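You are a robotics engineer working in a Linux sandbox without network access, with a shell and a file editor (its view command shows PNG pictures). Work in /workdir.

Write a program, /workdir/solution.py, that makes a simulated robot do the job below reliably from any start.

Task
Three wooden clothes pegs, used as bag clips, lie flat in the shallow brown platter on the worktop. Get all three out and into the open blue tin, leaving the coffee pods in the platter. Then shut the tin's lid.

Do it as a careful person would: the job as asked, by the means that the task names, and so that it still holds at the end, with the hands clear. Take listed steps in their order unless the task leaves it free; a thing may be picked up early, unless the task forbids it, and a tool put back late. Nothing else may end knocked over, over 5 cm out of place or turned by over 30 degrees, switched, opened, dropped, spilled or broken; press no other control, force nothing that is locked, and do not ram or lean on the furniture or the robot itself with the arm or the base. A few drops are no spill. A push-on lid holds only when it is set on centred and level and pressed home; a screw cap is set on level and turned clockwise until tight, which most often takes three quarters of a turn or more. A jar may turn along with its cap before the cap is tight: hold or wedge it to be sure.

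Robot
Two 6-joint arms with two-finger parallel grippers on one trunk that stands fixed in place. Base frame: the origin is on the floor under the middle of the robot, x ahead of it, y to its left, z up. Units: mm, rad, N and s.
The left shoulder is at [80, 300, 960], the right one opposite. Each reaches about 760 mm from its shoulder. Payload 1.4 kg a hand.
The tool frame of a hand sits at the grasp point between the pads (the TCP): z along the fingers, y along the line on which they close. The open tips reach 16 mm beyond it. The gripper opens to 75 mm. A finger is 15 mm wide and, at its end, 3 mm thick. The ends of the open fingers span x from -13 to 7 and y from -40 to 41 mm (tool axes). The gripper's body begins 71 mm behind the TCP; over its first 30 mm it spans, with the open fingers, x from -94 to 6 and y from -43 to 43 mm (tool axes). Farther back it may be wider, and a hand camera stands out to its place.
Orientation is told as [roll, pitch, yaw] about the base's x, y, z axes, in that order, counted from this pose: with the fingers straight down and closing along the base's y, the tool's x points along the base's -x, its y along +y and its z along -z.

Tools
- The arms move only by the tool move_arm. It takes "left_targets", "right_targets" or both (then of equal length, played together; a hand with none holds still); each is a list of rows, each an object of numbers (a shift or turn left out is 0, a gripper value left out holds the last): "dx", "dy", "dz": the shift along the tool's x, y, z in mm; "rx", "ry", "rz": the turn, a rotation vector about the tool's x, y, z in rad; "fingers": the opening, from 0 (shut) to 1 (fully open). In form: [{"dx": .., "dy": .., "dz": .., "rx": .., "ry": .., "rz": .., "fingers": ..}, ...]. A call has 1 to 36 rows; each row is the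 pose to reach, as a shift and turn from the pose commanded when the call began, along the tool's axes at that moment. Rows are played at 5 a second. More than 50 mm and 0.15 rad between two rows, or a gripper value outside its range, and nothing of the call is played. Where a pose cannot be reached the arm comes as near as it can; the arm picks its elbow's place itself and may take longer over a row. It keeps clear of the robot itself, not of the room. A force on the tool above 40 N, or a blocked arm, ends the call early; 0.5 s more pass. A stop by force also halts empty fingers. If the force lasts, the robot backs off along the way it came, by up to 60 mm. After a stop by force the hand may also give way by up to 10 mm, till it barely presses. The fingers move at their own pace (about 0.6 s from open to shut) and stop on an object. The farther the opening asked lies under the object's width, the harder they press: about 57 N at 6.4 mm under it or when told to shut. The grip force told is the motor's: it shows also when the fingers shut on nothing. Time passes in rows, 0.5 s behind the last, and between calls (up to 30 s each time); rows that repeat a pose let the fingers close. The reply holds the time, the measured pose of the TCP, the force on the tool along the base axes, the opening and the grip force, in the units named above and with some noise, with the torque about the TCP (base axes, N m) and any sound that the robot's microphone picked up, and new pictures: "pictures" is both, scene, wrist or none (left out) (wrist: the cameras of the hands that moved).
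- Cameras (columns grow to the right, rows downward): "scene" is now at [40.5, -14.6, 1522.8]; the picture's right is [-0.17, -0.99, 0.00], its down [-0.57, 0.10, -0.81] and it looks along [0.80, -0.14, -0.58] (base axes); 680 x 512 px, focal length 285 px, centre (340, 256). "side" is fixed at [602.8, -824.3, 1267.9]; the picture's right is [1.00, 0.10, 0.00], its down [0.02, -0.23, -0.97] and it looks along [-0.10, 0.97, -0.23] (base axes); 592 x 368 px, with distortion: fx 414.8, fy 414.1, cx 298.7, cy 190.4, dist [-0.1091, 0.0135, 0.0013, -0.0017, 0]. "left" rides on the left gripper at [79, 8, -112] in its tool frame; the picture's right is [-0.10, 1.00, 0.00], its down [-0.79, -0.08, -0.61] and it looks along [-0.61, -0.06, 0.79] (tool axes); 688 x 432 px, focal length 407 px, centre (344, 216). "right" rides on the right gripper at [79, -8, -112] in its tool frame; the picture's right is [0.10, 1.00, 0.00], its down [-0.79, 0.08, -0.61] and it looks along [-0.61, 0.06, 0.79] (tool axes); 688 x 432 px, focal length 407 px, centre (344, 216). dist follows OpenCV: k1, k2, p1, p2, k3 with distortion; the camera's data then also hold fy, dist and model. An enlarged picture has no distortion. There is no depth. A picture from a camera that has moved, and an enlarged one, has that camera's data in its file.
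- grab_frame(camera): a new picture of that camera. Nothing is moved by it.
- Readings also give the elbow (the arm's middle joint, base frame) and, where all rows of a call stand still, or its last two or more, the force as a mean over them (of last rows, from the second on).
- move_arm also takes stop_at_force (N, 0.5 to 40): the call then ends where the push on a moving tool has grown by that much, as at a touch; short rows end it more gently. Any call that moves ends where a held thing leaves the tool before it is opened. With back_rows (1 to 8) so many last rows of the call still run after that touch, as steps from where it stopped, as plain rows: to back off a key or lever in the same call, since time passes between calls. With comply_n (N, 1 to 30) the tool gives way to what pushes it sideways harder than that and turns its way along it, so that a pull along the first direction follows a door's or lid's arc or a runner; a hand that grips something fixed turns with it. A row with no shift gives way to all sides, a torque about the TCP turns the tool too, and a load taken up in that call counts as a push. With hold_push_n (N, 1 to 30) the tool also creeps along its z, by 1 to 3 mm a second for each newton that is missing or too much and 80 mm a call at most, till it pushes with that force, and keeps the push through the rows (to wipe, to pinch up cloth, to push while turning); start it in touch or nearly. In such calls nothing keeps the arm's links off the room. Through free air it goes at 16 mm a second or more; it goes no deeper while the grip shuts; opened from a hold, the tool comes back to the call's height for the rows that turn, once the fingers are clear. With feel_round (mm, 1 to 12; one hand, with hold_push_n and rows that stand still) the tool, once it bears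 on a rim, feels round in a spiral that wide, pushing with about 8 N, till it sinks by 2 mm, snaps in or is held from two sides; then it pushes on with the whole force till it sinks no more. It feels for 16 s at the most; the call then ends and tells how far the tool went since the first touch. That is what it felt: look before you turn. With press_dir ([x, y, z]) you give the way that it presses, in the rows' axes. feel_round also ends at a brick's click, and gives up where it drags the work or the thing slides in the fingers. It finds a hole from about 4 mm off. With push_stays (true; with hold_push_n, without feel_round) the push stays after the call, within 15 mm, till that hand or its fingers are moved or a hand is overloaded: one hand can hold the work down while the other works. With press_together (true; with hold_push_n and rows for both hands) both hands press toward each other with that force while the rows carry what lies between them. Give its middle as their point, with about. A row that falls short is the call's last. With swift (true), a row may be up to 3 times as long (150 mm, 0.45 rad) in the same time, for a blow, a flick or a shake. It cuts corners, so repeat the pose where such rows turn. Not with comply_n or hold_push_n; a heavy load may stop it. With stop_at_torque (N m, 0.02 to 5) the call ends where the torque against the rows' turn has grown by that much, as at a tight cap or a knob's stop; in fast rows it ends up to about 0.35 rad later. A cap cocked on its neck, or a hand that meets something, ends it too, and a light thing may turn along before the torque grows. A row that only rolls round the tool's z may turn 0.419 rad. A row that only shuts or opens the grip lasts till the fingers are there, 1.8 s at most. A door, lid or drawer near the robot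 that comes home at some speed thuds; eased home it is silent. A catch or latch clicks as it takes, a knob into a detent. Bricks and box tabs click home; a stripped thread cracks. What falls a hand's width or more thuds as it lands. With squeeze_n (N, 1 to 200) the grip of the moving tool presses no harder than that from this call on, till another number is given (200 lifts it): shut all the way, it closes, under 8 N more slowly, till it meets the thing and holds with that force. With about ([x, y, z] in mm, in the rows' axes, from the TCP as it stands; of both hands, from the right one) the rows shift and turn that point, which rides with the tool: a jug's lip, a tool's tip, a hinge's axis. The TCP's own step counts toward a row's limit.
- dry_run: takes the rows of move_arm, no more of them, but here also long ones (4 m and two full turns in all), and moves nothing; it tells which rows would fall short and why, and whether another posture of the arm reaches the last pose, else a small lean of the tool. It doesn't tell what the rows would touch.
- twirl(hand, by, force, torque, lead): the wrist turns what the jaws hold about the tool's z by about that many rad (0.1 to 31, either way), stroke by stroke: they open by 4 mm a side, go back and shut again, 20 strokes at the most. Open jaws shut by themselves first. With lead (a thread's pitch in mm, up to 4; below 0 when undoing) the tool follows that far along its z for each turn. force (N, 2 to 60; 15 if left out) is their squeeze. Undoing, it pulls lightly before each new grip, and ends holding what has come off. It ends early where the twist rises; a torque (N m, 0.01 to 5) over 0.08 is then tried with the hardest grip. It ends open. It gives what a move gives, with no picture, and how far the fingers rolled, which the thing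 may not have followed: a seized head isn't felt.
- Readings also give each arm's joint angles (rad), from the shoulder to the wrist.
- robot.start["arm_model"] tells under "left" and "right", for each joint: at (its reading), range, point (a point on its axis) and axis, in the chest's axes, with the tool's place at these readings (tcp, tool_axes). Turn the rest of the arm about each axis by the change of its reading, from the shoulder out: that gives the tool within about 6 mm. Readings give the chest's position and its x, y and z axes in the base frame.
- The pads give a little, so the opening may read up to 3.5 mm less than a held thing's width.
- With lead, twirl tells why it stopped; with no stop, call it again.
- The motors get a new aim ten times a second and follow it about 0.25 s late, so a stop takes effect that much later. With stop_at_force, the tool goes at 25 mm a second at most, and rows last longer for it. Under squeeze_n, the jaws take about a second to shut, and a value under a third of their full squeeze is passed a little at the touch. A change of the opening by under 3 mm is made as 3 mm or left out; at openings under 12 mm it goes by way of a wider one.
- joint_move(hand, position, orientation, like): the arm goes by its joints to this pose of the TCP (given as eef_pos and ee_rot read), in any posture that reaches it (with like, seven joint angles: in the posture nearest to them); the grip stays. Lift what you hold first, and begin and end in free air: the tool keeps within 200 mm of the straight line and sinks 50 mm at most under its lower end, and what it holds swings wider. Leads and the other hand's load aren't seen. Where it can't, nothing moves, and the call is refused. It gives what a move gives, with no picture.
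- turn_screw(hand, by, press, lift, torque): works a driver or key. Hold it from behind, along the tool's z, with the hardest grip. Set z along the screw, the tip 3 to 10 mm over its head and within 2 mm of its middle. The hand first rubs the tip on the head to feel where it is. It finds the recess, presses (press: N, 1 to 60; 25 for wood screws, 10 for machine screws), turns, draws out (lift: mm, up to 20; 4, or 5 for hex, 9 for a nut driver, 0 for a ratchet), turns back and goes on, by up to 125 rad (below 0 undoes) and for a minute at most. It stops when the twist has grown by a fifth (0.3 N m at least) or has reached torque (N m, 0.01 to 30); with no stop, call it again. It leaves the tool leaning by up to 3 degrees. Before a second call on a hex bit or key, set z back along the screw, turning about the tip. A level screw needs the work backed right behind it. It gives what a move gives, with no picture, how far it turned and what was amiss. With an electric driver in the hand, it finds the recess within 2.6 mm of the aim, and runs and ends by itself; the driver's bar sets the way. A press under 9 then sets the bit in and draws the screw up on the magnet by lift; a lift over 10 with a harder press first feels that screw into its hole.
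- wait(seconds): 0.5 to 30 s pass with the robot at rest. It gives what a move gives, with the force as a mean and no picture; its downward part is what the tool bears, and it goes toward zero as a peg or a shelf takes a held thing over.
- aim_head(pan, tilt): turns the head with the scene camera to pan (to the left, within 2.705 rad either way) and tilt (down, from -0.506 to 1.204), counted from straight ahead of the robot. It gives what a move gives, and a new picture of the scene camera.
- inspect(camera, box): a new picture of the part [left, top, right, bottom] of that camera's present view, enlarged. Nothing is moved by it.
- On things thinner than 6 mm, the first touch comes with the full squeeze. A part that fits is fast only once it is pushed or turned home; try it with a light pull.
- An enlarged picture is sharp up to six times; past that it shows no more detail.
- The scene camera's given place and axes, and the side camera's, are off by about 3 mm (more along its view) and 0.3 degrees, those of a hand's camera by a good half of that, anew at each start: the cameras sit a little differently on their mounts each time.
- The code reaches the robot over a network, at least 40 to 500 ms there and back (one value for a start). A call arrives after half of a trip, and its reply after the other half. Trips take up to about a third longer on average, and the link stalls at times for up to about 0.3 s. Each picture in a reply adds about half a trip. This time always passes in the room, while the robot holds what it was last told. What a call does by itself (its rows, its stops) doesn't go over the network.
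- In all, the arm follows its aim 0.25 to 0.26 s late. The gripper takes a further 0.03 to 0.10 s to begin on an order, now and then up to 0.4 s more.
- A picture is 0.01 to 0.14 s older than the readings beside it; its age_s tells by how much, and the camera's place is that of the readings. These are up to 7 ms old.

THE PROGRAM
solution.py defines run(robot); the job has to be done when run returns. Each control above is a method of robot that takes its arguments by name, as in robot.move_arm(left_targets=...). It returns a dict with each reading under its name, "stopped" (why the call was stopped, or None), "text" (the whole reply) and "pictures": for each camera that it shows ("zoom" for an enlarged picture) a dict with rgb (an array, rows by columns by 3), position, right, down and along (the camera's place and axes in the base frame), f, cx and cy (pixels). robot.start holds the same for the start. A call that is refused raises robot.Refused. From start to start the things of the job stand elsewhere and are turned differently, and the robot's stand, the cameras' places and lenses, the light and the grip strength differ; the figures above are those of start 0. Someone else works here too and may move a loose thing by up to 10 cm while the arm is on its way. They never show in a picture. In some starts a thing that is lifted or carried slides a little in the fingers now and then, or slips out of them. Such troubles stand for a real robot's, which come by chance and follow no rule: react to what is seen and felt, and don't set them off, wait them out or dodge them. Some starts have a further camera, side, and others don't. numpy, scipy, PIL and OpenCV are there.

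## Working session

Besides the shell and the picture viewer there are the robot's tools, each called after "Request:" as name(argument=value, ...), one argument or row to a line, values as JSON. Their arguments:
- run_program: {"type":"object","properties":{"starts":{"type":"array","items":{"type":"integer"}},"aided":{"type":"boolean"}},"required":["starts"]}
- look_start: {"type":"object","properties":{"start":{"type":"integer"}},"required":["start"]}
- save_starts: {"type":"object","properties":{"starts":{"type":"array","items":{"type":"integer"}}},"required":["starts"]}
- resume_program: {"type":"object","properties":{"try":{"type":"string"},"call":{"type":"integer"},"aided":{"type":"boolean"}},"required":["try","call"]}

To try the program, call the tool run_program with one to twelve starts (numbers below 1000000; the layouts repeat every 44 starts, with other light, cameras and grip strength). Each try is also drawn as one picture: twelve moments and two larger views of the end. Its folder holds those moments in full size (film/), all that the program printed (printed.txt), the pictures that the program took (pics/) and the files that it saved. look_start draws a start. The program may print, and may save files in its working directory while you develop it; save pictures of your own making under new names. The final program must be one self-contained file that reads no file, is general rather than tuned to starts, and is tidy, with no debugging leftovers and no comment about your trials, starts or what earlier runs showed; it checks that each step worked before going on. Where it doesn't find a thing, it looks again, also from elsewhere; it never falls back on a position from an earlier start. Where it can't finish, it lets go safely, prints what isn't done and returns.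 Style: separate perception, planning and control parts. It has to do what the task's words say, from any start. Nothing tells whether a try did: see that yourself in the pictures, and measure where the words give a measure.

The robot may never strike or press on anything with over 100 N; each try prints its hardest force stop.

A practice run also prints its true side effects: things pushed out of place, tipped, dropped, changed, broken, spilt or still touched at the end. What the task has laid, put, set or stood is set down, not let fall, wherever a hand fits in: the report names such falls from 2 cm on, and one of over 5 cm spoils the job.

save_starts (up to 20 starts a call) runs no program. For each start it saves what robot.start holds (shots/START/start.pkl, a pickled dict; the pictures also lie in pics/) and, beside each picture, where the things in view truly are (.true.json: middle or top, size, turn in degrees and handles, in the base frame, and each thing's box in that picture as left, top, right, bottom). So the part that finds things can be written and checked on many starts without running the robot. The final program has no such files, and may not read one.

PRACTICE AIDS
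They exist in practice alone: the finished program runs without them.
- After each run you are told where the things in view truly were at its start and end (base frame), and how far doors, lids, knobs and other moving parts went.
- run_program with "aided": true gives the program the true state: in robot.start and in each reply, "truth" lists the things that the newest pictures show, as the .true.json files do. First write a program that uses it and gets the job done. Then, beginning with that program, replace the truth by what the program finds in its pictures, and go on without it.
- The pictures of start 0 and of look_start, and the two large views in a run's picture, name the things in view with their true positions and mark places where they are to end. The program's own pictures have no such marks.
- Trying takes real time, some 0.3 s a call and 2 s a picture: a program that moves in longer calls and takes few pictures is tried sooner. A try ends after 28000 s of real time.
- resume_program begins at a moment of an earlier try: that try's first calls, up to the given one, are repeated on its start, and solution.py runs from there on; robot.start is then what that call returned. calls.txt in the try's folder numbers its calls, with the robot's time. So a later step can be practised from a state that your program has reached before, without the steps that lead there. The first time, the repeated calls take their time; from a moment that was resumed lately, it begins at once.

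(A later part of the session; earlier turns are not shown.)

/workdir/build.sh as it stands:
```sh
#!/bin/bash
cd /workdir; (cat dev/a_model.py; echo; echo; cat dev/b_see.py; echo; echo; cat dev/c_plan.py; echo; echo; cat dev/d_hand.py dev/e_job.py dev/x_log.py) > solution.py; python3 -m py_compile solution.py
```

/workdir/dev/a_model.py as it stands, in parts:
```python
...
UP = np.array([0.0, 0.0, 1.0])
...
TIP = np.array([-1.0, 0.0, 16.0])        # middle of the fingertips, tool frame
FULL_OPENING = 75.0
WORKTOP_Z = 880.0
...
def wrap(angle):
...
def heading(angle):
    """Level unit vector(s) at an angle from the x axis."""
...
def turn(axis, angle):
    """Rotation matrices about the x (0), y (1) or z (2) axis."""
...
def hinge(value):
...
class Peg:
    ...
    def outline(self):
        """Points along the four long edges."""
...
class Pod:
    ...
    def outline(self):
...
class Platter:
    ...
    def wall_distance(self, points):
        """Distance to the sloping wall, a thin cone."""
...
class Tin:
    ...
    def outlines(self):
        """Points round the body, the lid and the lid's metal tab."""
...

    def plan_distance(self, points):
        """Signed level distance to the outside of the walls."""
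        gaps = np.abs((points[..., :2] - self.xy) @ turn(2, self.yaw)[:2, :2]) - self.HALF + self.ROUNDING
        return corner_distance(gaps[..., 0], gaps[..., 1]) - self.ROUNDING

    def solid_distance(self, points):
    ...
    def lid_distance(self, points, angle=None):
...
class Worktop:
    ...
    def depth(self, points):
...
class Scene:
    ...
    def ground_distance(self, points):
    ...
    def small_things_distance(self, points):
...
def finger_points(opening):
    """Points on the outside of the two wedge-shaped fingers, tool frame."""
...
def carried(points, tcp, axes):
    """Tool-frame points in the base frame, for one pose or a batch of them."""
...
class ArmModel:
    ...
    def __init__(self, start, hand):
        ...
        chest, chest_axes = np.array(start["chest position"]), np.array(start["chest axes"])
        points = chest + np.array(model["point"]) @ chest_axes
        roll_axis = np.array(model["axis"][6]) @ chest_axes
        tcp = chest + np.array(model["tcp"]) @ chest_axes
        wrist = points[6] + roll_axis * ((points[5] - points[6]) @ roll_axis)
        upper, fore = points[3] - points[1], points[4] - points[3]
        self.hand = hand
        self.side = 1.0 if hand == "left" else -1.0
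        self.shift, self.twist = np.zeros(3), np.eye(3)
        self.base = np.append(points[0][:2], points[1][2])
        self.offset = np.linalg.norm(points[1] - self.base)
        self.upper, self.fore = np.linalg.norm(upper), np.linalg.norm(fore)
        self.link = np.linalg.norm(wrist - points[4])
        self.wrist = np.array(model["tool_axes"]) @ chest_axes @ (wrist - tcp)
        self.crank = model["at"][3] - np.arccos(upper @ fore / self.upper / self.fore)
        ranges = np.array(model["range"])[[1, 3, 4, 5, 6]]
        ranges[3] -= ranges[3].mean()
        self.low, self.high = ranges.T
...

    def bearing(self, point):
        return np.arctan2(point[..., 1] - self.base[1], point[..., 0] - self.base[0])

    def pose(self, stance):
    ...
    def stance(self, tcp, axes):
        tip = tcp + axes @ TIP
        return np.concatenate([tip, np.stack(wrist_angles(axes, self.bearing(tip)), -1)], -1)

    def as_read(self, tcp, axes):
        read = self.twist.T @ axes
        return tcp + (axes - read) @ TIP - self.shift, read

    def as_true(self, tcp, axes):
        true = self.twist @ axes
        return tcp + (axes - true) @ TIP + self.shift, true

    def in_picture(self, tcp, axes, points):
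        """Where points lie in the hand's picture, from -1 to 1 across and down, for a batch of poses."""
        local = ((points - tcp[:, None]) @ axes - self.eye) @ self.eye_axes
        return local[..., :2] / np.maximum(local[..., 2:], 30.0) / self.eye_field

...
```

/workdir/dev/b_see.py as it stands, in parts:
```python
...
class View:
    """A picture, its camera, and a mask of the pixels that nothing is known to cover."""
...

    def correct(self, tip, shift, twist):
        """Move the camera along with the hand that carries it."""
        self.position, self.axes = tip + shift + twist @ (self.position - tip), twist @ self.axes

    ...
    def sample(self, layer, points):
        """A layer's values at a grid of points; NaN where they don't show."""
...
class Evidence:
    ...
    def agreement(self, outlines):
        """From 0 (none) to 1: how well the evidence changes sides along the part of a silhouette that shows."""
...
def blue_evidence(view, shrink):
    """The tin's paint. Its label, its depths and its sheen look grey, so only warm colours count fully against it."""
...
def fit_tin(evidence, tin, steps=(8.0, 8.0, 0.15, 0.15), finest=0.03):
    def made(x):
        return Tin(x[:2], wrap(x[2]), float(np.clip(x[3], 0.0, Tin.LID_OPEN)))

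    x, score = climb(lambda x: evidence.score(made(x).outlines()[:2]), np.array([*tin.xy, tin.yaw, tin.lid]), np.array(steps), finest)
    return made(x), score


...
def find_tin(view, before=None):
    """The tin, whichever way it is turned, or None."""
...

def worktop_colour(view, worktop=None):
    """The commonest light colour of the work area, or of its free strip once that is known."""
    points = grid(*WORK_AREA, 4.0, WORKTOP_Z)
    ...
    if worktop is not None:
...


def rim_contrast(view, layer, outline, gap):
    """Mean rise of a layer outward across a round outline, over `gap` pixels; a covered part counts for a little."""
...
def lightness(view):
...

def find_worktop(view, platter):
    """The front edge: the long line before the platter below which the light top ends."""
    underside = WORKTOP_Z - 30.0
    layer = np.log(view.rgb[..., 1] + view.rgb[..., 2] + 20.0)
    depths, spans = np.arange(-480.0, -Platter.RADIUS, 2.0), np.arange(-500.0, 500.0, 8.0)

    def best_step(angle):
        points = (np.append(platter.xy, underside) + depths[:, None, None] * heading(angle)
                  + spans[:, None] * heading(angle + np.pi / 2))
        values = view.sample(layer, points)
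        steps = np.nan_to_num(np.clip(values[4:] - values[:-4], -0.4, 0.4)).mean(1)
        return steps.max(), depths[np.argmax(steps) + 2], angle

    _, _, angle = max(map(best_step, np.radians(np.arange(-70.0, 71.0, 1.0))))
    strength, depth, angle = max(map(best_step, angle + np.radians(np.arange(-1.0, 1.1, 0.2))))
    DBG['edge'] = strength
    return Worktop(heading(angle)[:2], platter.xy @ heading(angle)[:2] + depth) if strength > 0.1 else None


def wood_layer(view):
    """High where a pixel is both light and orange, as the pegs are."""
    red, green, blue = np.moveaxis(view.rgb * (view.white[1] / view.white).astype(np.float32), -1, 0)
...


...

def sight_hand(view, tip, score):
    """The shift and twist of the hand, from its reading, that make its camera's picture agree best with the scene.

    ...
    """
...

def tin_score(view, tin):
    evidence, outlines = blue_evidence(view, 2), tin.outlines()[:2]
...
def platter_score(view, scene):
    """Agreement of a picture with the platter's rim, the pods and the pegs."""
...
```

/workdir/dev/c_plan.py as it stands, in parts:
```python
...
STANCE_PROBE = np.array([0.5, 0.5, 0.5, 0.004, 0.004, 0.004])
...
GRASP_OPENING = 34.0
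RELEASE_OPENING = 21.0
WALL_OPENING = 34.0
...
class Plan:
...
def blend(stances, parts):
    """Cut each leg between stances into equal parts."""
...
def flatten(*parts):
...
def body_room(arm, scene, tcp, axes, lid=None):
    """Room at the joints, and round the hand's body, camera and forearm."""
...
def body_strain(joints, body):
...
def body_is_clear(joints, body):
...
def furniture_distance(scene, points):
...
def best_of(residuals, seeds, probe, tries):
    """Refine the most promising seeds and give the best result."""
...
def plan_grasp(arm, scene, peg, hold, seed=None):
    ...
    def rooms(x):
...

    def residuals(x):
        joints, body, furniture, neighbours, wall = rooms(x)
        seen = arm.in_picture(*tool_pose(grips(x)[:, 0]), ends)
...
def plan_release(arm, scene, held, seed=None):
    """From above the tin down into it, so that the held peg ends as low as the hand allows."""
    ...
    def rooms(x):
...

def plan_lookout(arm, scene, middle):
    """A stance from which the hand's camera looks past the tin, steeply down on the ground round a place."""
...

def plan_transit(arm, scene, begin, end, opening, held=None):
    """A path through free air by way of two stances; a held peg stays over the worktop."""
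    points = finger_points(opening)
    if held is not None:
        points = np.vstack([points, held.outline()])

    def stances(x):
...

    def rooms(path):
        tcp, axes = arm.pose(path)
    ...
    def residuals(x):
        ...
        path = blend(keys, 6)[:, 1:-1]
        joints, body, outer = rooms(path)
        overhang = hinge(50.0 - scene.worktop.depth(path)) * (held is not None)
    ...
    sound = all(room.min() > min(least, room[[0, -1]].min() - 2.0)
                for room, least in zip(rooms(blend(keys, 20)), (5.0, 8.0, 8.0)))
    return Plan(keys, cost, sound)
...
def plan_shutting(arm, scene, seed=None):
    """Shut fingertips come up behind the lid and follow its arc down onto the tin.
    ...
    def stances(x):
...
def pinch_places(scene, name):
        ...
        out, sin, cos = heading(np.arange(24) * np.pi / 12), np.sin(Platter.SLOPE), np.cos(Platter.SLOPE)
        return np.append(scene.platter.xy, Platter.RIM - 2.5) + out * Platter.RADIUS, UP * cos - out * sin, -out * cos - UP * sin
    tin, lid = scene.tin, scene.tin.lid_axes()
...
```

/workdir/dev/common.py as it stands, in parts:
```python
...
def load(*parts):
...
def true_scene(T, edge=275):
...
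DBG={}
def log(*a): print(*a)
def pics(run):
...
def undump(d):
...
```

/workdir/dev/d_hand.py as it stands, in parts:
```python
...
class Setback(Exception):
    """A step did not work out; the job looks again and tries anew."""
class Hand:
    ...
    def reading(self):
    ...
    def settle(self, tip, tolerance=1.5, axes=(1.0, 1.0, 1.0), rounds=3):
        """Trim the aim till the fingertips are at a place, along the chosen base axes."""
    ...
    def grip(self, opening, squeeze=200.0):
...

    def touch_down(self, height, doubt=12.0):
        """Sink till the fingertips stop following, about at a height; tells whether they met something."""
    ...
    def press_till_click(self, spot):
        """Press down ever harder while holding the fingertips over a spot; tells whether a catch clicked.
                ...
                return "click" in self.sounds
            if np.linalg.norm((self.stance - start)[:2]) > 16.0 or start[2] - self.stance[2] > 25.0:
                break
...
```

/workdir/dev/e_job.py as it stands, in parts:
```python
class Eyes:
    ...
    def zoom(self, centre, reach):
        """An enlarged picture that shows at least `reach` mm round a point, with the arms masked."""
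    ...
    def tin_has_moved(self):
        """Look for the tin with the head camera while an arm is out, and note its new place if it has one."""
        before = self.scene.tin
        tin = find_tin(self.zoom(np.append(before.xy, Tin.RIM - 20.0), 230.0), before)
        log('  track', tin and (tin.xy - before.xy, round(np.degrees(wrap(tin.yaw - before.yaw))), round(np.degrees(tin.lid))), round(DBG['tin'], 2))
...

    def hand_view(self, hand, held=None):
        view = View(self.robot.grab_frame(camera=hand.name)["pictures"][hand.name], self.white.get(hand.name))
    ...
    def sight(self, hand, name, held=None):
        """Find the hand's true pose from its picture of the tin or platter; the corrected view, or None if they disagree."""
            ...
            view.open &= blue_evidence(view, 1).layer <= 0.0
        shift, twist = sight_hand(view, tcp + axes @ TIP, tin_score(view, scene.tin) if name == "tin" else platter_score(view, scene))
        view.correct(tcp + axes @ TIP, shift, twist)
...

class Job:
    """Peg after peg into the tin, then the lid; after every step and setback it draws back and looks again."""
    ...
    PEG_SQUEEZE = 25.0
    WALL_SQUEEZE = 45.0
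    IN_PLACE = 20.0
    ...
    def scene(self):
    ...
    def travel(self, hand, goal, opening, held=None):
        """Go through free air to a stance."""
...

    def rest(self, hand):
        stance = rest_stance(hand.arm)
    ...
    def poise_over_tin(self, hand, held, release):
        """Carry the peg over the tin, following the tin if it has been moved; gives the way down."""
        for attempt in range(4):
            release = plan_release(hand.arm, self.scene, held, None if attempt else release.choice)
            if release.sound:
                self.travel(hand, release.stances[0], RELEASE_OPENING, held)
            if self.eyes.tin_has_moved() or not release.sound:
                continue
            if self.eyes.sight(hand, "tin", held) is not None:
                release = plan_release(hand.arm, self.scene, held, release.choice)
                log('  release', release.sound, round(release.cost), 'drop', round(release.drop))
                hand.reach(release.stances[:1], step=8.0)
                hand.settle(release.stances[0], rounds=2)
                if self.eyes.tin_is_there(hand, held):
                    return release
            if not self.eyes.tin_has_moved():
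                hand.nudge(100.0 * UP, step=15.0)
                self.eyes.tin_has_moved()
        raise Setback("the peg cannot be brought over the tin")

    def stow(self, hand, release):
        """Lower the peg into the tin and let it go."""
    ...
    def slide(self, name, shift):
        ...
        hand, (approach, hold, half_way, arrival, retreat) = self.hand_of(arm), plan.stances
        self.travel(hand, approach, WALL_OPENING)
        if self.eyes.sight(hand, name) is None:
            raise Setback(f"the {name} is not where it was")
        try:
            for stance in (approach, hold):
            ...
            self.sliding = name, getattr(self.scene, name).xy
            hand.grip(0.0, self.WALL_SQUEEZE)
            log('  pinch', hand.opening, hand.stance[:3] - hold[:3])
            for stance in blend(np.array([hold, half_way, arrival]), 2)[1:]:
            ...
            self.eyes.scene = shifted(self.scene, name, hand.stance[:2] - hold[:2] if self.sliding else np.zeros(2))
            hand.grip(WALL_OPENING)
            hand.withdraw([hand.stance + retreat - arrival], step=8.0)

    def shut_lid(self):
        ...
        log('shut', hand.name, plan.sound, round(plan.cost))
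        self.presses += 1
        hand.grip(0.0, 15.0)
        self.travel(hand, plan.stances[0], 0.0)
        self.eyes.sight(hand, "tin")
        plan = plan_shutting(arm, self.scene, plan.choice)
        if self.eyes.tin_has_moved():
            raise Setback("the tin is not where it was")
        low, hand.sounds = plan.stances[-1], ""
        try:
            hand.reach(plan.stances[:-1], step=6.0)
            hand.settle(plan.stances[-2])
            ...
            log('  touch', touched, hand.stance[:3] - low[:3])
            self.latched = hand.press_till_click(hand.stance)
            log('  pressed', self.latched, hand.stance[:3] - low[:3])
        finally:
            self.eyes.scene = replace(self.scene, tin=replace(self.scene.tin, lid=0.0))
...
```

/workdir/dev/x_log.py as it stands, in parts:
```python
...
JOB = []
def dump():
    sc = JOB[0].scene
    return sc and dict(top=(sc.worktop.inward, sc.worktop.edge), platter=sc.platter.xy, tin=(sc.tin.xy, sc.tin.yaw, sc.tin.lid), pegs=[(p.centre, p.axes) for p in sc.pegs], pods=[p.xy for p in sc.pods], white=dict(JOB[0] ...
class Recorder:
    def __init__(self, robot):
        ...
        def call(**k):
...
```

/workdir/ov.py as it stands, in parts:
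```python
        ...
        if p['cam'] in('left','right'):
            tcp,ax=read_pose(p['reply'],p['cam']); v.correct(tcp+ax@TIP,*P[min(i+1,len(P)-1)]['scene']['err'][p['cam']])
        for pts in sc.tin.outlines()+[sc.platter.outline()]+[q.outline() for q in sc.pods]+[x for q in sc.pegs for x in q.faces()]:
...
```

View /workdir/pics/m.png

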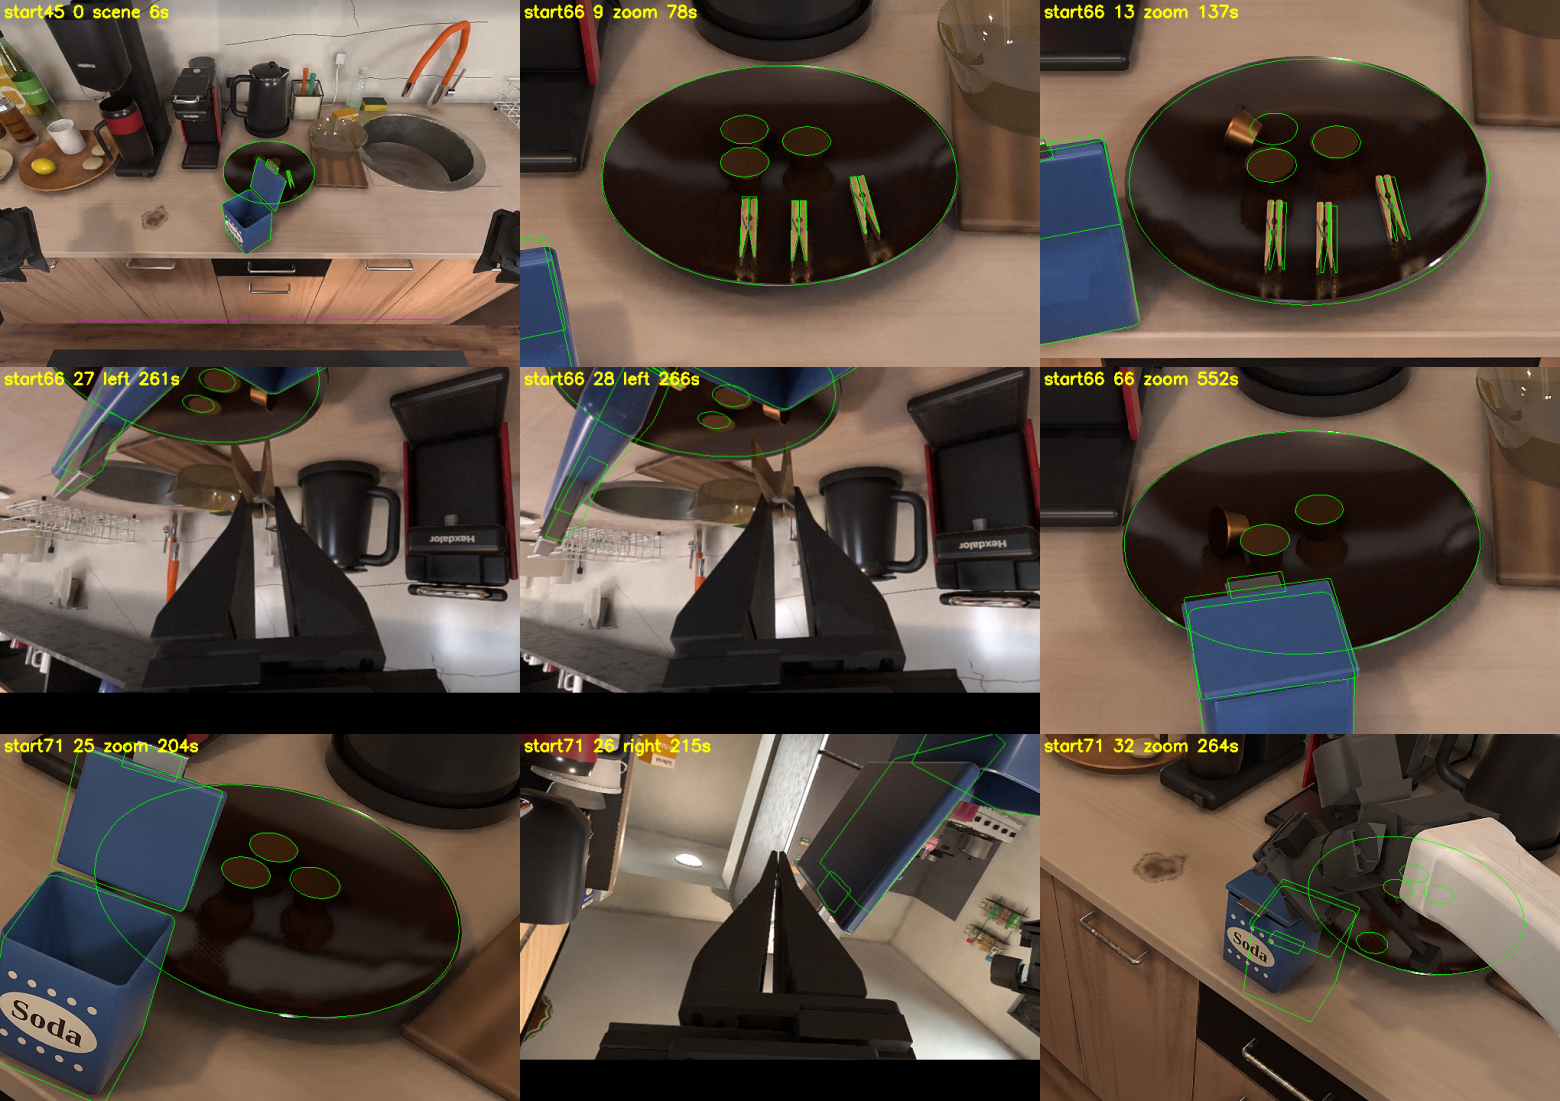

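```bash
cd /workdir; python3 - <<'E'
def sub(s,a,b):
    assert a in s, a
    return s.replace(a,b)
p='/workdir/dev/b_see.py'; s=open(p).read()
a=s.index("def find_worktop"); b=s.index("def wood_layer")
s=s[:a]+'''def find_worktop(view, platter):
    """The front edge: the first long line before the platter below which the light top ends."""
    underside = WORKTOP_Z - 30.0
    layer = np.log(view.rgb[..., 1] + view.rgb[..., 2] + 20.0)
    depths, spans = np.arange(-480.0, -Platter.RADIUS, 2.0), np.arange(-500.0, 500.0, 8.0)

    def steps(angle):
        points = (np.append(platter.xy, underside) + depths[:, None, None] * heading(angle)
                  + spans[:, None] * heading(angle + np.pi / 2))
        values = view.sample(layer, points)
        return np.nan_to_num(np.clip(values[4:] - values[:-4], -0.4, 0.4)).mean(1)

    angle = max(np.radians(np.arange(-70.0, 71.0, 1.0)), key=lambda angle: steps(angle).max())
    angle = max(angle + np.radians(np.arange(-1.0, 1.1, 0.2)), key=lambda angle: steps(angle).max())
    rise = steps(angle)
    lines = np.flatnonzero((rise == ndimage.maximum_filter(rise, 15)) & (rise > max(0.1, 0.45 * rise.max())))
    DBG['edge'] = [(depths[i + 2], round(float(rise[i]), 2)) for i in np.flatnonzero((rise == ndimage.maximum_filter(rise, 15)) & (rise > 0.04))]
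    return Worktop(heading(angle)[:2], platter.xy @ heading(angle)[:2] + depths[lines[-1] + 2]) if len(lines) else None


'''+s[b:]
s=sub(s,'''        return Tin(x[:2], wrap(x[2]), float(np.clip(x[3], 0.0, Tin.LID_OPEN)))
''','''        return Tin(x[:2], wrap(x[2]), Tin.LID_OPEN if x[3] > np.pi / 2 else max(x[3], 0.0))    # past upright it falls open
''')
s=sub(s,'''np.array([*tin.xy, tin.yaw, tin.lid]), np.array(steps), finest)''','''np.array([*tin.xy, tin.yaw, tin.lid]), np.array(steps), finest)''')
a=s.index("def sight_hand"); b=s.index("def tin_score")
s=s[:a]+'''def sight_hand(tip, score, earlier):
    """The hand's error (shift and rotation vector) that makes its camera's picture agree best with the scene.

    score takes a function that brings points of the scene into the frame of the reading.
    The error is expected near those of earlier sightings.
    """
    usual = np.array([7.0, 7.0, 8.0, 0.045, 0.045, 0.045]) * (0.7 if earlier else 1.0)
    expected = np.median(earlier, 0) if earlier else np.zeros(6)

    def loss(x):
        error = expected + x * usual
        twist = Rotation.from_rotvec(error[3:]).as_matrix()
        return 60.0 * x @ x - score(lambda points: tip + (points - tip - error[:3]) @ twist)

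    random = np.random.default_rng(0)
    results = [optimize.differential_evolution(loss, [(-3.6, 3.6)] * 6, init=random.normal(scale=spread, size=(45, 6)), maxiter=55,
                                               tol=0.0, recombination=0.9, polish=False, seed=0) for spread in (0.7, 1.7)]
    DBG['sight'] = [round(-r.fun) for r in results]
    return expected + min(results, key=lambda result: result.fun).x * usual


'''+s[b:]
s=sub(s,'''    def correct(self, tip, shift, twist):
        """Move the camera along with the hand that carries it."""
''','''    def correct(self, tip, error):
        """Move the camera along with the hand that carries it."""
        shift, twist = error[:3], Rotation.from_rotvec(error[3:]).as_matrix()
''')
s=sub(s,'''def worktop_colour(''','''def moved_tin(view, before):
    """The tin if a view, which may show only part of it, has it clearly elsewhere than before; or else None."""
    evidence = blue_evidence(view, 2)
    score = evidence.score(before.outlines()[:2])
    DBG['moved'] = [round(score / max(1.0, hinge(evidence.layer).sum()), 2), round(hinge(evidence.layer).sum())]
    if score > 0.75 * hinge(evidence.layer).sum():
        return None
    tin = find_tin(view, before)
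    if tin is None or np.linalg.norm(tin.xy - before.xy) < 12.0 or score > 0.8 * evidence.score(tin.outlines()[:2]):
        return None
    return tin


def worktop_colour(''')
open(p,'w').write(s)

p='/workdir/dev/a_model.py'; s=open(p).read()
s=sub(s,'''        self.shift, self.twist = np.zeros(3), np.eye(3)
''','''        self.shift, self.twist, self.sightings = np.zeros(3), np.eye(3), []
''')
s=sub(s,'''    def bearing(self, point):''','''    def note_sighting(self, error):
        self.shift, self.twist = error[:3], Rotation.from_rotvec(error[3:]).as_matrix()
        self.sightings.append(error)

    def bearing(self, point):''')
s=sub(s,'''    def plan_distance(self, points):''','''    def rim_corners(self):
        corners = np.array([(x, y, 0.0) for x in (-1, 1) for y in (-1, 1)]) * np.append(self.HALF, 0.0)
        return np.append(self.xy, self.RIM) + corners @ turn(2, self.yaw).T

    def plan_distance(self, points):''')
open(p,'w').write(s)

p='/workdir/dev/c_plan.py'; s=open(p).read()
a=s.index("def plan_lookout"); b=s.index("def plan_transit")
s=s[:a]+'''def outer_points(opening, held=None):
    return finger_points(opening) if held is None else np.vstack([finger_points(opening), held.outline()])


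def free_room(arm, scene, stances, points):
    """Room at the joints, round the hand's body, and round some points that the hand carries through free air."""
    tcp, axes = arm.pose(stances)
    outer = carried(points, tcp, axes)
    return (*body_room(arm, scene, tcp, axes),
            np.minimum.reduce([furniture_distance(scene, outer), scene.ground_distance(outer),
                               scene.platter.wall_distance(outer), scene.small_things_distance(outer)]))


def plan_view(arm, scene, targets, seeds, wishes, held=None):
    """A stance in free air from which the hand's camera has the targets in the clear part of its picture."""
    points = outer_points(GRASP_OPENING, held)

    def residuals(x):
        joints, body, outer = free_room(arm, scene, x, points)
        seen = arm.in_picture(*arm.pose(x), targets)
        return flatten(body_strain(joints - 6.0, body - 12.0), hinge(30.0 - outer),
                       20.0 * hinge(np.abs(seen - (0.0, -0.56)) - (0.65, 0.3)), *wishes(x))

    x, cost = best_of(residuals, seeds, STANCE_PROBE, 3)
    joints, body, outer = free_room(arm, scene, x[None], points)
    return Plan(x[None], cost, body_is_clear(joints, body) and outer.min() > 15.0)


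def plan_sighting(arm, scene, targets, work, held=None):
    """A view of the targets from a stance that is much like the one in which the hand will work."""
    back = -arm.pose(work)[1][:, 2]
    seeds = np.array([work + np.append(back * length + UP * rise, (tilt, 0.0, 0.0))
                      for length in (30.0, 70.0, 110.0, 150.0) for rise in (-30.0, 0.0, 50.0) for tilt in (-0.2, 0.0, 0.2)])
    return plan_view(arm, scene, targets, seeds, lambda x: [(x - work) * (0.025, 0.025, 0.025, 12.0, 12.0, 12.0)], held)


def plan_lookout(arm, scene, middle):
    """A view past the tin, steeply down on the ground round a place."""
    patch = middle + 60.0 * heading(np.arange(6) * np.pi / 3)

    def wishes(x):
        eye = carried(arm.eye[None], *arm.pose(x))
        rays = patch[:, None] + (eye - patch)[:, :, None] * np.linspace(0.1, 0.9, 9)[:, None]
        span = np.linalg.norm(eye[:, 0] - middle, axis=1)
        return [0.3 * hinge(18.0 - np.minimum(scene.tin.solid_distance(rays), scene.tin.lid_distance(rays))),
                0.02 * (span - 300.0), 12.0 * (1.0 - (eye[:, 0, 2] - middle[2]) / span), 2.0 * x[:, 4:]]

    out = heading(arm.bearing(middle))
    seeds = np.array([(*(middle - out * back + UP * rise), pitch, swing, roll) for back in (30.0, 110.0, 190.0)
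                      for rise in (130.0, 220.0) for pitch in (0.3, 0.7) for swing in (-0.4, 0.0, 0.4)
                      for roll in np.linspace(-1.6, 1.6, 5)])
    return plan_view(arm, scene, patch, seeds, wishes)


'''+s[b:]
s=sub(s,'''    points = finger_points(opening)
    if held is not None:
        points = np.vstack([points, held.outline()])
''','''    points = outer_points(opening, held)
''')
a=s.index("    def rooms(path):"); b=s.index("    def residuals(x):\n        keys = stances(x)")
s=s[:a]+s[b:]
s=sub(s,"joints, body, outer = rooms(path)","joints, body, outer = free_room(arm, scene, path, points)")
s=sub(s,"zip(rooms(blend(keys, 20)), (5.0, 8.0, 8.0))","zip(free_room(arm, scene, blend(keys, 20), points), (5.0, 8.0, 8.0))")
s=sub(s,"np.append(scene.platter.xy, Platter.RIM - 2.5) + out * Platter.RADIUS","np.append(scene.platter.xy, Platter.RIM) + out * Platter.RADIUS")
open(p,'w').write(s)

p='/workdir/dev/d_hand.py'; s=open(p).read()
s=sub(s,'''    def touch_down(''','''    def pinch_gently(self, squeeze):
        """Shut on a wall without a jolt."""
        self.call([{"fingers": width / FULL_OPENING} for width in np.arange(self.opening, 13.0, -3.5) for _ in range(2)])
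        self.call([{"fingers": 0.0}] * 8, squeeze_n=5.0)
        self.grip(0.0, squeeze)

    def release_gently(self, opening):
        self.grip(0.0, 3.0)
        self.call([{"fingers": width / FULL_OPENING} for width in np.arange(self.opening + 3.5, opening + 3.5, 3.5) for _ in range(3)])

    def touch_down(''')
s=sub(s,'''            if np.linalg.norm((self.stance - start)[:2]) > 16.0''','''            DBG.setdefault('press', []).append((aims[0][2] - aims[-1][2], *self.force, *(self.stance - start)[:3], *np.degrees((self.stance - aims[-1])[3:5])))
            if np.linalg.norm((self.stance - start)[:2]) > 16.0''')
open(p,'w').write(s)

p='/workdir/dev/e_job.py'; s=open(p).read()
a=s.index("        before = self.scene.tin\n        tin = find_tin(self.zoom"); b=s.index("    def hand_view")
s=s[:a]+'''        tin = moved_tin(self.zoom(np.append(self.scene.tin.xy, Tin.RIM - 20.0), 200.0), self.scene.tin)
        if tin or DBG['moved'][0] < 0.75: log('  track', tin and (tin.xy - self.scene.tin.xy, round(np.degrees(wrap(tin.yaw - self.scene.tin.yaw))), round(np.degrees(tin.lid))), DBG['moved'])
        if tin is not None:
            self.scene = replace(self.scene, tin=tin)
        return tin is not None

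'''+s[b:]
a=s.index("        shift, twist = sight_hand("); b=s.index("class Job:")
s=s[:a]+'''        tip = tcp + axes @ TIP
        error = sight_hand(tip, tin_score(view, scene.tin) if name == "tin" else platter_score(view, scene), hand.arm.sightings)
        view.correct(tip, error)
        if name == "tin":
            agrees = blue_evidence(view, 1).agreement(scene.tin.outlines()[:2]); DBG['agree'] = agrees; agrees = agrees > 0.5
        else:
            agrees = rim_contrast(view, lightness(view), scene.platter.outline(), 6.0); DBG['agree'] = agrees; agrees = agrees > 0.3
        log('  sight', name, np.round(error[:3]), np.degrees(error[3:]), round(DBG['agree'], 2), DBG['sight'])
        if not agrees:
            return None
        hand.arm.note_sighting(error)
        return view


'''+s[b:]
s=sub(s,'''    def rest(self, hand):''','''    def approach(self, hand, name, work, opening, held=None):
        """Go to a stance at the tin or platter, by way of one where the hand's camera finds the hand's true pose."""
        thing = getattr(self.scene, name)
        targets = thing.rim_corners() if name == "tin" else np.array([work[:3], np.append(thing.xy, Platter.FLOOR)])
        sighting = plan_sighting(hand.arm, self.scene, targets, work, held)
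        log('  viewpoint', sighting.sound, round(sighting.cost), sighting.stances[0] - work)
        self.travel(hand, sighting.stances[0] if sighting.sound else work, opening, held)
        if (name == "tin" and self.eyes.tin_has_moved()) or self.eyes.sight(hand, name, held) is None:
            raise Setback(f"the {name} is not where it was")

    def rest(self, hand):''')
a=s.index("        for attempt in range(4):"); b=s.index("    def stow(")
s=s[:a]+'''        for attempt in range(4):
            release = plan_release(hand.arm, self.scene, held, None if attempt else release.choice)
            if not release.sound or not hand.holds_peg:
                break
            try:
                self.approach(hand, "tin", release.stances[0], RELEASE_OPENING, held)
                release = plan_release(hand.arm, self.scene, held, release.choice)
                log('  release', release.sound, round(release.cost), 'drop', round(release.drop))
                if release.sound:
                    self.travel(hand, release.stances[0], RELEASE_OPENING, held)
                    hand.settle(release.stances[0], rounds=2)
                    if not self.eyes.tin_has_moved():
                        return release
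            except Setback as setback:
                log("Setback:", setback)
        raise Setback("the peg cannot be brought over the tin")

'''+s[b:]
s=sub(s,'''        self.travel(hand, approach, WALL_OPENING)
        if self.eyes.sight(hand, name) is None:
            raise Setback(f"the {name} is not where it was")
''','''        self.approach(hand, name, approach, WALL_OPENING)
        self.travel(hand, approach, WALL_OPENING)
''')
s=sub(s,"hand.grip(0.0, self.WALL_SQUEEZE)\n","SNAP(); hand.pinch_gently(self.WALL_SQUEEZE); SNAP()\n")
s=sub(s,"            hand.grip(WALL_OPENING)\n","            if self.sliding:\n                SNAP(); hand.release_gently(WALL_OPENING); SNAP()\n")
s=sub(s,"WALL_SQUEEZE = 45.0","WALL_SQUEEZE = 30.0")
s=sub(s,'''        self.travel(hand, plan.stances[0], 0.0)
        self.eyes.sight(hand, "tin")
        plan = plan_shutting(arm, self.scene, plan.choice)
''','''        self.approach(hand, "tin", plan.stances[-1], 0.0)
        plan = plan_shutting(arm, self.scene, plan.choice)
        self.travel(hand, plan.stances[0], 0.0)
''')
s=sub(s,"        self.presses += 1\n","")
s=sub(s,'''        low, hand.sounds = plan.stances[-1], ""
''','''        low, hand.sounds = plan.stances[-1], ""
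        self.presses += 1
''')
s=sub(s,'''            self.latched = hand.press_till_click(hand.stance)
            log('  pressed', self.latched, hand.stance[:3] - low[:3])
''','''            if not touched and "click" not in hand.sounds:
                raise Setback("the fingertips did not come down on the lid")
            DBG['press'] = []
            self.latched = hand.press_till_click(hand.stance)
            log('  pressed', self.latched, hand.stance[:3] - low[:3], 'pitch', round(low[3], 2), len(DBG['press']), np.round(DBG['press'][-1:]))
''')
open(p,'w').write(s)
p='/workdir/dev/x_log.py'; s=open(p).read()
s=sub(s,"err={a.hand: (a.shift, a.twist) for a in JOB[0].arms}","err={a.hand: list(a.sightings) for a in JOB[0].arms}")
s=sub(s,"class Recorder:","def SNAP(): JOB[0].eyes.zoom(np.append(JOB[0].scene.platter.xy, 900.0), 260.0)\nclass Recorder:")
open(p,'w').write(s)
p='/workdir/ov.py'; s=open(p).read()
s=sub(s,"*P[min(i+1,len(P)-1)]['scene']['err'][p['cam']])","(P[min(i+1,len(P)-1)]['scene']['err'][p['cam']] or [np.zeros(6)])[-1])")
open(p,'w').write(s)
E
./build.sh; cat > t4.py <<'E'
import sys; sys.path.insert(0,'dev')
from common import *
load('a_model','b_see','c_plan')
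for f in sorted(glob.glob('data/009*.pkl')+glob.glob('data/010*.pkl')):
    S=pickle.load(open(f,'rb')); sc=true_scene(S['truth']); w=find_worktop(View(S['scene']),sc.platter); print(f[14:-4],round(w.edge-sc.worktop.edge),[(int(a),b) for a,b in DBG['edge']])
for r in sorted(glob.glob('runs/014*')):
    P=pics(r[5:]); sc=undump(next(p['scene'] for p in P if p['scene'])); w=find_worktop(View(P[0]),sc.platter); print(r[-2:],round(w.depth(sc.platter.xy)),[(int(a),b) for a,b in DBG['edge']])
E
python3 t4.py
```

```text
0 -1 [(-318, 0.06), (-276, 0.39)]
1 3 [(-438, 0.27), (-312, 0.05), (-272, 0.35)]
10 -3 [(-446, 0.33), (-424, 0.04), (-320, 0.04), (-278, 0.36)]
12 -1 [(-440, 0.32), (-318, 0.05), (-276, 0.37)]
13 -3 [(-344, 0.06), (-328, 0.07), (-278, 0.38), (-256, 0.11)]
17 -7 [(-340, 0.05), (-324, 0.06), (-282, 0.38)]
2 1 [(-438, 0.19), (-414, 0.27), (-390, 0.06), (-358, 0.04), (-274, 0.37)]
27 -5 [(-400, 0.04), (-338, 0.05), (-280, 0.38)]
39 -13 [(-338, 0.06), (-288, 0.36)]
4 -3 [(-442, 0.22), (-320, 0.05), (-278, 0.31)]
5 0 [(-438, 0.26), (-402, 0.06), (-308, 0.05), (-274, 0.34)]
8 1 [(-334, 0.06), (-274, 0.39)]
22 17 [(-322, 0.06), (-278, 0.39), (-258, 0.19)]
36 -1 [(-396, 0.05), (-328, 0.05), (-276, 0.39)]
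44 3 [(-312, 0.07), (-272, 0.38)]
54 -3 [(-444, 0.2), (-320, 0.05), (-278, 0.32)]
57 -9 [(-346, 0.06), (-284, 0.38), (-262, 0.15)]
61 -7 [(-334, 0.06), (-282, 0.39)]
45 278 [(-442, 0.34), (-418, 0.06), (-320, 0.04), (-278, 0.31)]
56 276 [(-438, 0.26), (-418, 0.04), (-308, 0.04), (-276, 0.34)]
66 276 [(-476, 0.04), (-334, 0.06), (-276, 0.36), (-256, 0.13)]
71 278 [(-402, 0.05), (-334, 0.04), (-278, 0.4)]
75 276 [(-440, 0.29), (-414, 0.05), (-318, 0.05), (-276, 0.33)]
83 278 [(-330, 0.06), (-278, 0.36)]
```

```bash
cd /workdir; sed -i 's/0.45 \* rise.max()/0.6 * rise.max()/' dev/b_see.py; ./build.sh; cat > f.sh <<'E'
#!/bin/bash
# f.sh run-glob exclude-pattern
cd /workdir; for d in $(ls -d runs/$1); do echo "## $d"; grep -vE "${2:-^\$}" $d/log.txt | sed -E 's/\.0([], ])/\1/g; s/\. / /g; s/\.\]/]/g; s/ +/ /g; s/array//g; s/\[ /[/g; s/ \]/]/g' | cut -c1-${3:-150}; done
E
chmod +x f.sh
```

```text
(no output)
```

Request:
run_program(
  starts=[66,71,45],
)

```text
start 66: the program ran to its end; ended at 833 s after 349 calls; force stops 0; side effects: soda tin was pushed out of place; picture: runs/015_start66/film.png
truly, at the start (base frame, mm): clothes peg middle [755.0, 45.0, 891.0], turned 0.0 degrees; soda tin middle [575.0, 40.0, 937.0], turned 108.0 degrees; clothes peg middle [752.0, 5.0, 891.0], turned 0.0 degrees; clothes peg middle [784.0, -48.0, 891.0], turned 8.0 degrees; soda tin lid middle [517.0, 21.0, 1040.0], turned to 105.0 degrees (shut 0.0, open 105.0); coffee maker switch middle [796.0, 410.0, 898.0], turned to -10.0 degrees (shut -10.0, open 10.0); sink left door middle [575.0, -328.0, 494.0], turned to 0.0 degrees (shut 0.0, open 105.0); baking cupboard door middle [575.0, 362.0, 494.0], turned to 0.0 degrees (shut 0.0, open 105.0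)
truly, at the end (base frame, mm): clothes peg middle [631.0, -39.0, 889.0], turned -67.0 degrees; soda tin middle [655.0, -23.0, 937.0], turned 115.0 degrees; clothes peg middle [682.0, -12.0, 889.0], turned -64.0 degrees; clothes peg middle [661.0, -12.0, 889.0], turned -53.0 degrees; soda tin lid middle [656.0, -23.0, 1000.0], turned to -0.0 degrees (shut 0.0, open 105.0)
truly, parts that move: soda tin lid turns from 0 (shut) to 105 (open) degrees: 105 at the start, -0 to 105 on the way, -0 at the end; coffee maker switch turns from -10 (shut) to 10 (open) degrees: -10 at the start, -10 to -10 on the way, -10 at the end; sink left door turns from 0 (shut) to 105 (open) degrees: 0 at the start, 0 to 0 on the way, 0 at the end; baking cupboard door turns from 0 (shut) to 105 (open) degrees: 0 at the start, 0 to 0 on the way, 0 at the end; cutlery drawer slides from 0 (shut) to 368 (open) mm: 0 at the start, 0 to 0 on the way, 0 at the end; pod machine lid turns from 0 (shut) to 100 (open) degrees: -0 at the start, -0 to -0 on the way, -0 at the end; kettle lid turns from 0 (shut) to 82 (open) degrees: -0 at the start, -0 to -0 on the way, -0 at the end

start 71: the program ran to its end; ended at 324 s after 161 calls; force stops 0; side effects: none; picture: runs/015_start71/film.png
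truly, at the start (base frame, mm): clothes peg middle [707.0, -290.0, 891.0], turned -45.0 degrees; soda tin middle [587.0, -156.0, 937.0], turned -126.0 degrees; clothes peg middle [677.0, -316.0, 891.0], turned -45.0 degrees; clothes peg middle [662.0, -376.0, 891.0], turned -37.0 degrees; soda tin lid middle [636.0, -191.0, 1040.0], turned to 105.0 degrees (shut 0.0, open 105.0); cutlery drawer middle [681.0, -310.0, 728.0], slid to 0.0 (shut 0.0, open 368.0); sink left door middle [316.0, -426.0, 494.0], turned to 0.0 degrees (shut 0.0, open 105.0); platter middle [728.0, -346.0, 899.0], turned -45.0 degrees; wooden board middle [633.0, -583.0, 887.0], turned -48.0 degrees; coffee pod middle [742.0, -389.0, 897.0], turned -45.0 degrees
truly, at the end (base frame, mm): clothes peg middle [575.0, -141.0, 889.0], turned 31.0 degrees; soda tin middle [587.0, -146.0, 937.0], turned -125.0 degrees; clothes peg middle [575.0, -128.0, 890.0], turned 31.0 degrees; clothes peg middle [603.0, -161.0, 889.0], turned 45.0 degrees; soda tin lid middle [586.0, -145.0, 1000.0], turned to -0.0 degrees (shut 0.0, open 105.0); wooden board middle [633.0, -583.0, 887.0], turned -48.0 degrees
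truly, parts that move: soda tin lid turns from 0 (shut) to 105 (open) degrees: 105 at the start, -0 to 105 on the way, -0 at the end; cutlery drawer slides from 0 (shut) to 368 (open) mm: 0 at the start, 0 to 0 on the way, 0 at the end; sink left door turns from 0 (shut) to 105 (open) degrees: 0 at the start, 0 to 0 on the way, 0 at the end; kettle lid turns from 0 (shut) to 82 (open) degrees: -0 at the start, -0 to -0 on the way, -0 at the end; pod machine lid turns from 0 (shut) to 100 (open) degrees: -0 at the start, -0 to -0 on the way, -0 at the end; coffee maker switch turns from -10 (shut) to 10 (open) degrees: -10 at the start, -10 to -10 on the way, -10 at the end

start 45: the program ran to its end; ended at 275 s after 141 calls; force stops 0; side effects: none; picture: runs/015_start45/film.png
truly, at the start (base frame, mm): clothes peg middle [605.0, -5.0, 891.0], turned 0.0 degrees; soda tin middle [437.0, 30.0, 937.0], turned -142.0 degrees; clothes peg middle [602.0, -45.0, 891.0], turned 0.0 degrees; clothes peg middle [634.0, -98.0, 891.0], turned 8.0 degrees; soda tin lid middle [475.0, -18.0, 1040.0], turned to 105.0 degrees (shut 0.0, open 105.0); coffee maker switch middle [646.0, 360.0, 898.0], turned to -10.0 degrees (shut -10.0, open 10.0); baking cupboard door middle [425.0, 312.0, 494.0], turned to 0.0 degrees (shut 0.0, open 105.0); sink left door middle [425.0, -378.0, 494.0], turned to 0.0 degrees (shut 0.0, open 105.0); cutlery drawer middle [600.0, -38.0, 728.0], slid to 0.0 (shut 0.0, open 368.0); coffee jug middle [701.0, 412.0, 1010.0], turned 150.0 degrees; platter middle [660.0, -30.0, 899.0], turned 0.0 degrees
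truly, at the end (base frame, mm): clothes peg middle [451.0, 2.0, 889.0], turned 46.0 degrees; soda tin middle [445.0, 19.0, 937.0], turned -135.0 degrees; clothes peg middle [447.0, 22.0, 889.0], turned 39.0 degrees; clothes peg middle [466.0, -6.0, 890.0], turned 46.0 degrees; soda tin lid middle [444.0, 20.0, 1000.0], turned to -0.0 degrees (shut 0.0, open 105.0); coffee maker switch middle [646.0, 360.0, 898.0], turned to -10.0 degrees (shut -10.0, open 10.0)
truly, parts that move: soda tin lid turns from 0 (shut) to 105 (open) degrees: 105 at the start, -0 to 105 on the way, -0 at the end; coffee maker switch turns from -10 (shut) to 10 (open) degrees: -10 at the start, -10 to -10 on the way, -10 at the end; baking cupboard door turns from 0 (shut) to 105 (open) degrees: 0 at the start, 0 to 0 on the way, 0 at the end; sink left door turns from 0 (shut) to 105 (open) degrees: 0 at the start, 0 to 0 on the way, 0 at the end; cutlery drawer slides from 0 (shut) to 368 (open) mm: 0 at the start, 0 to 0 on the way, 0 at the end; pod machine lid turns from 0 (shut) to 100 (open) degrees: -0 at the start, -0 to -0 on the way, -0 at the end; kettle lid turns from 0 (shut) to 82 (open) degrees: -0 at the start, -0 to -0 on the way, -0 at the end; pod coffee machine cup key slides from 0 (shut) to 3 (open) mm: -0 at the start, -0 to -0 on the way, -0 at the end
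```

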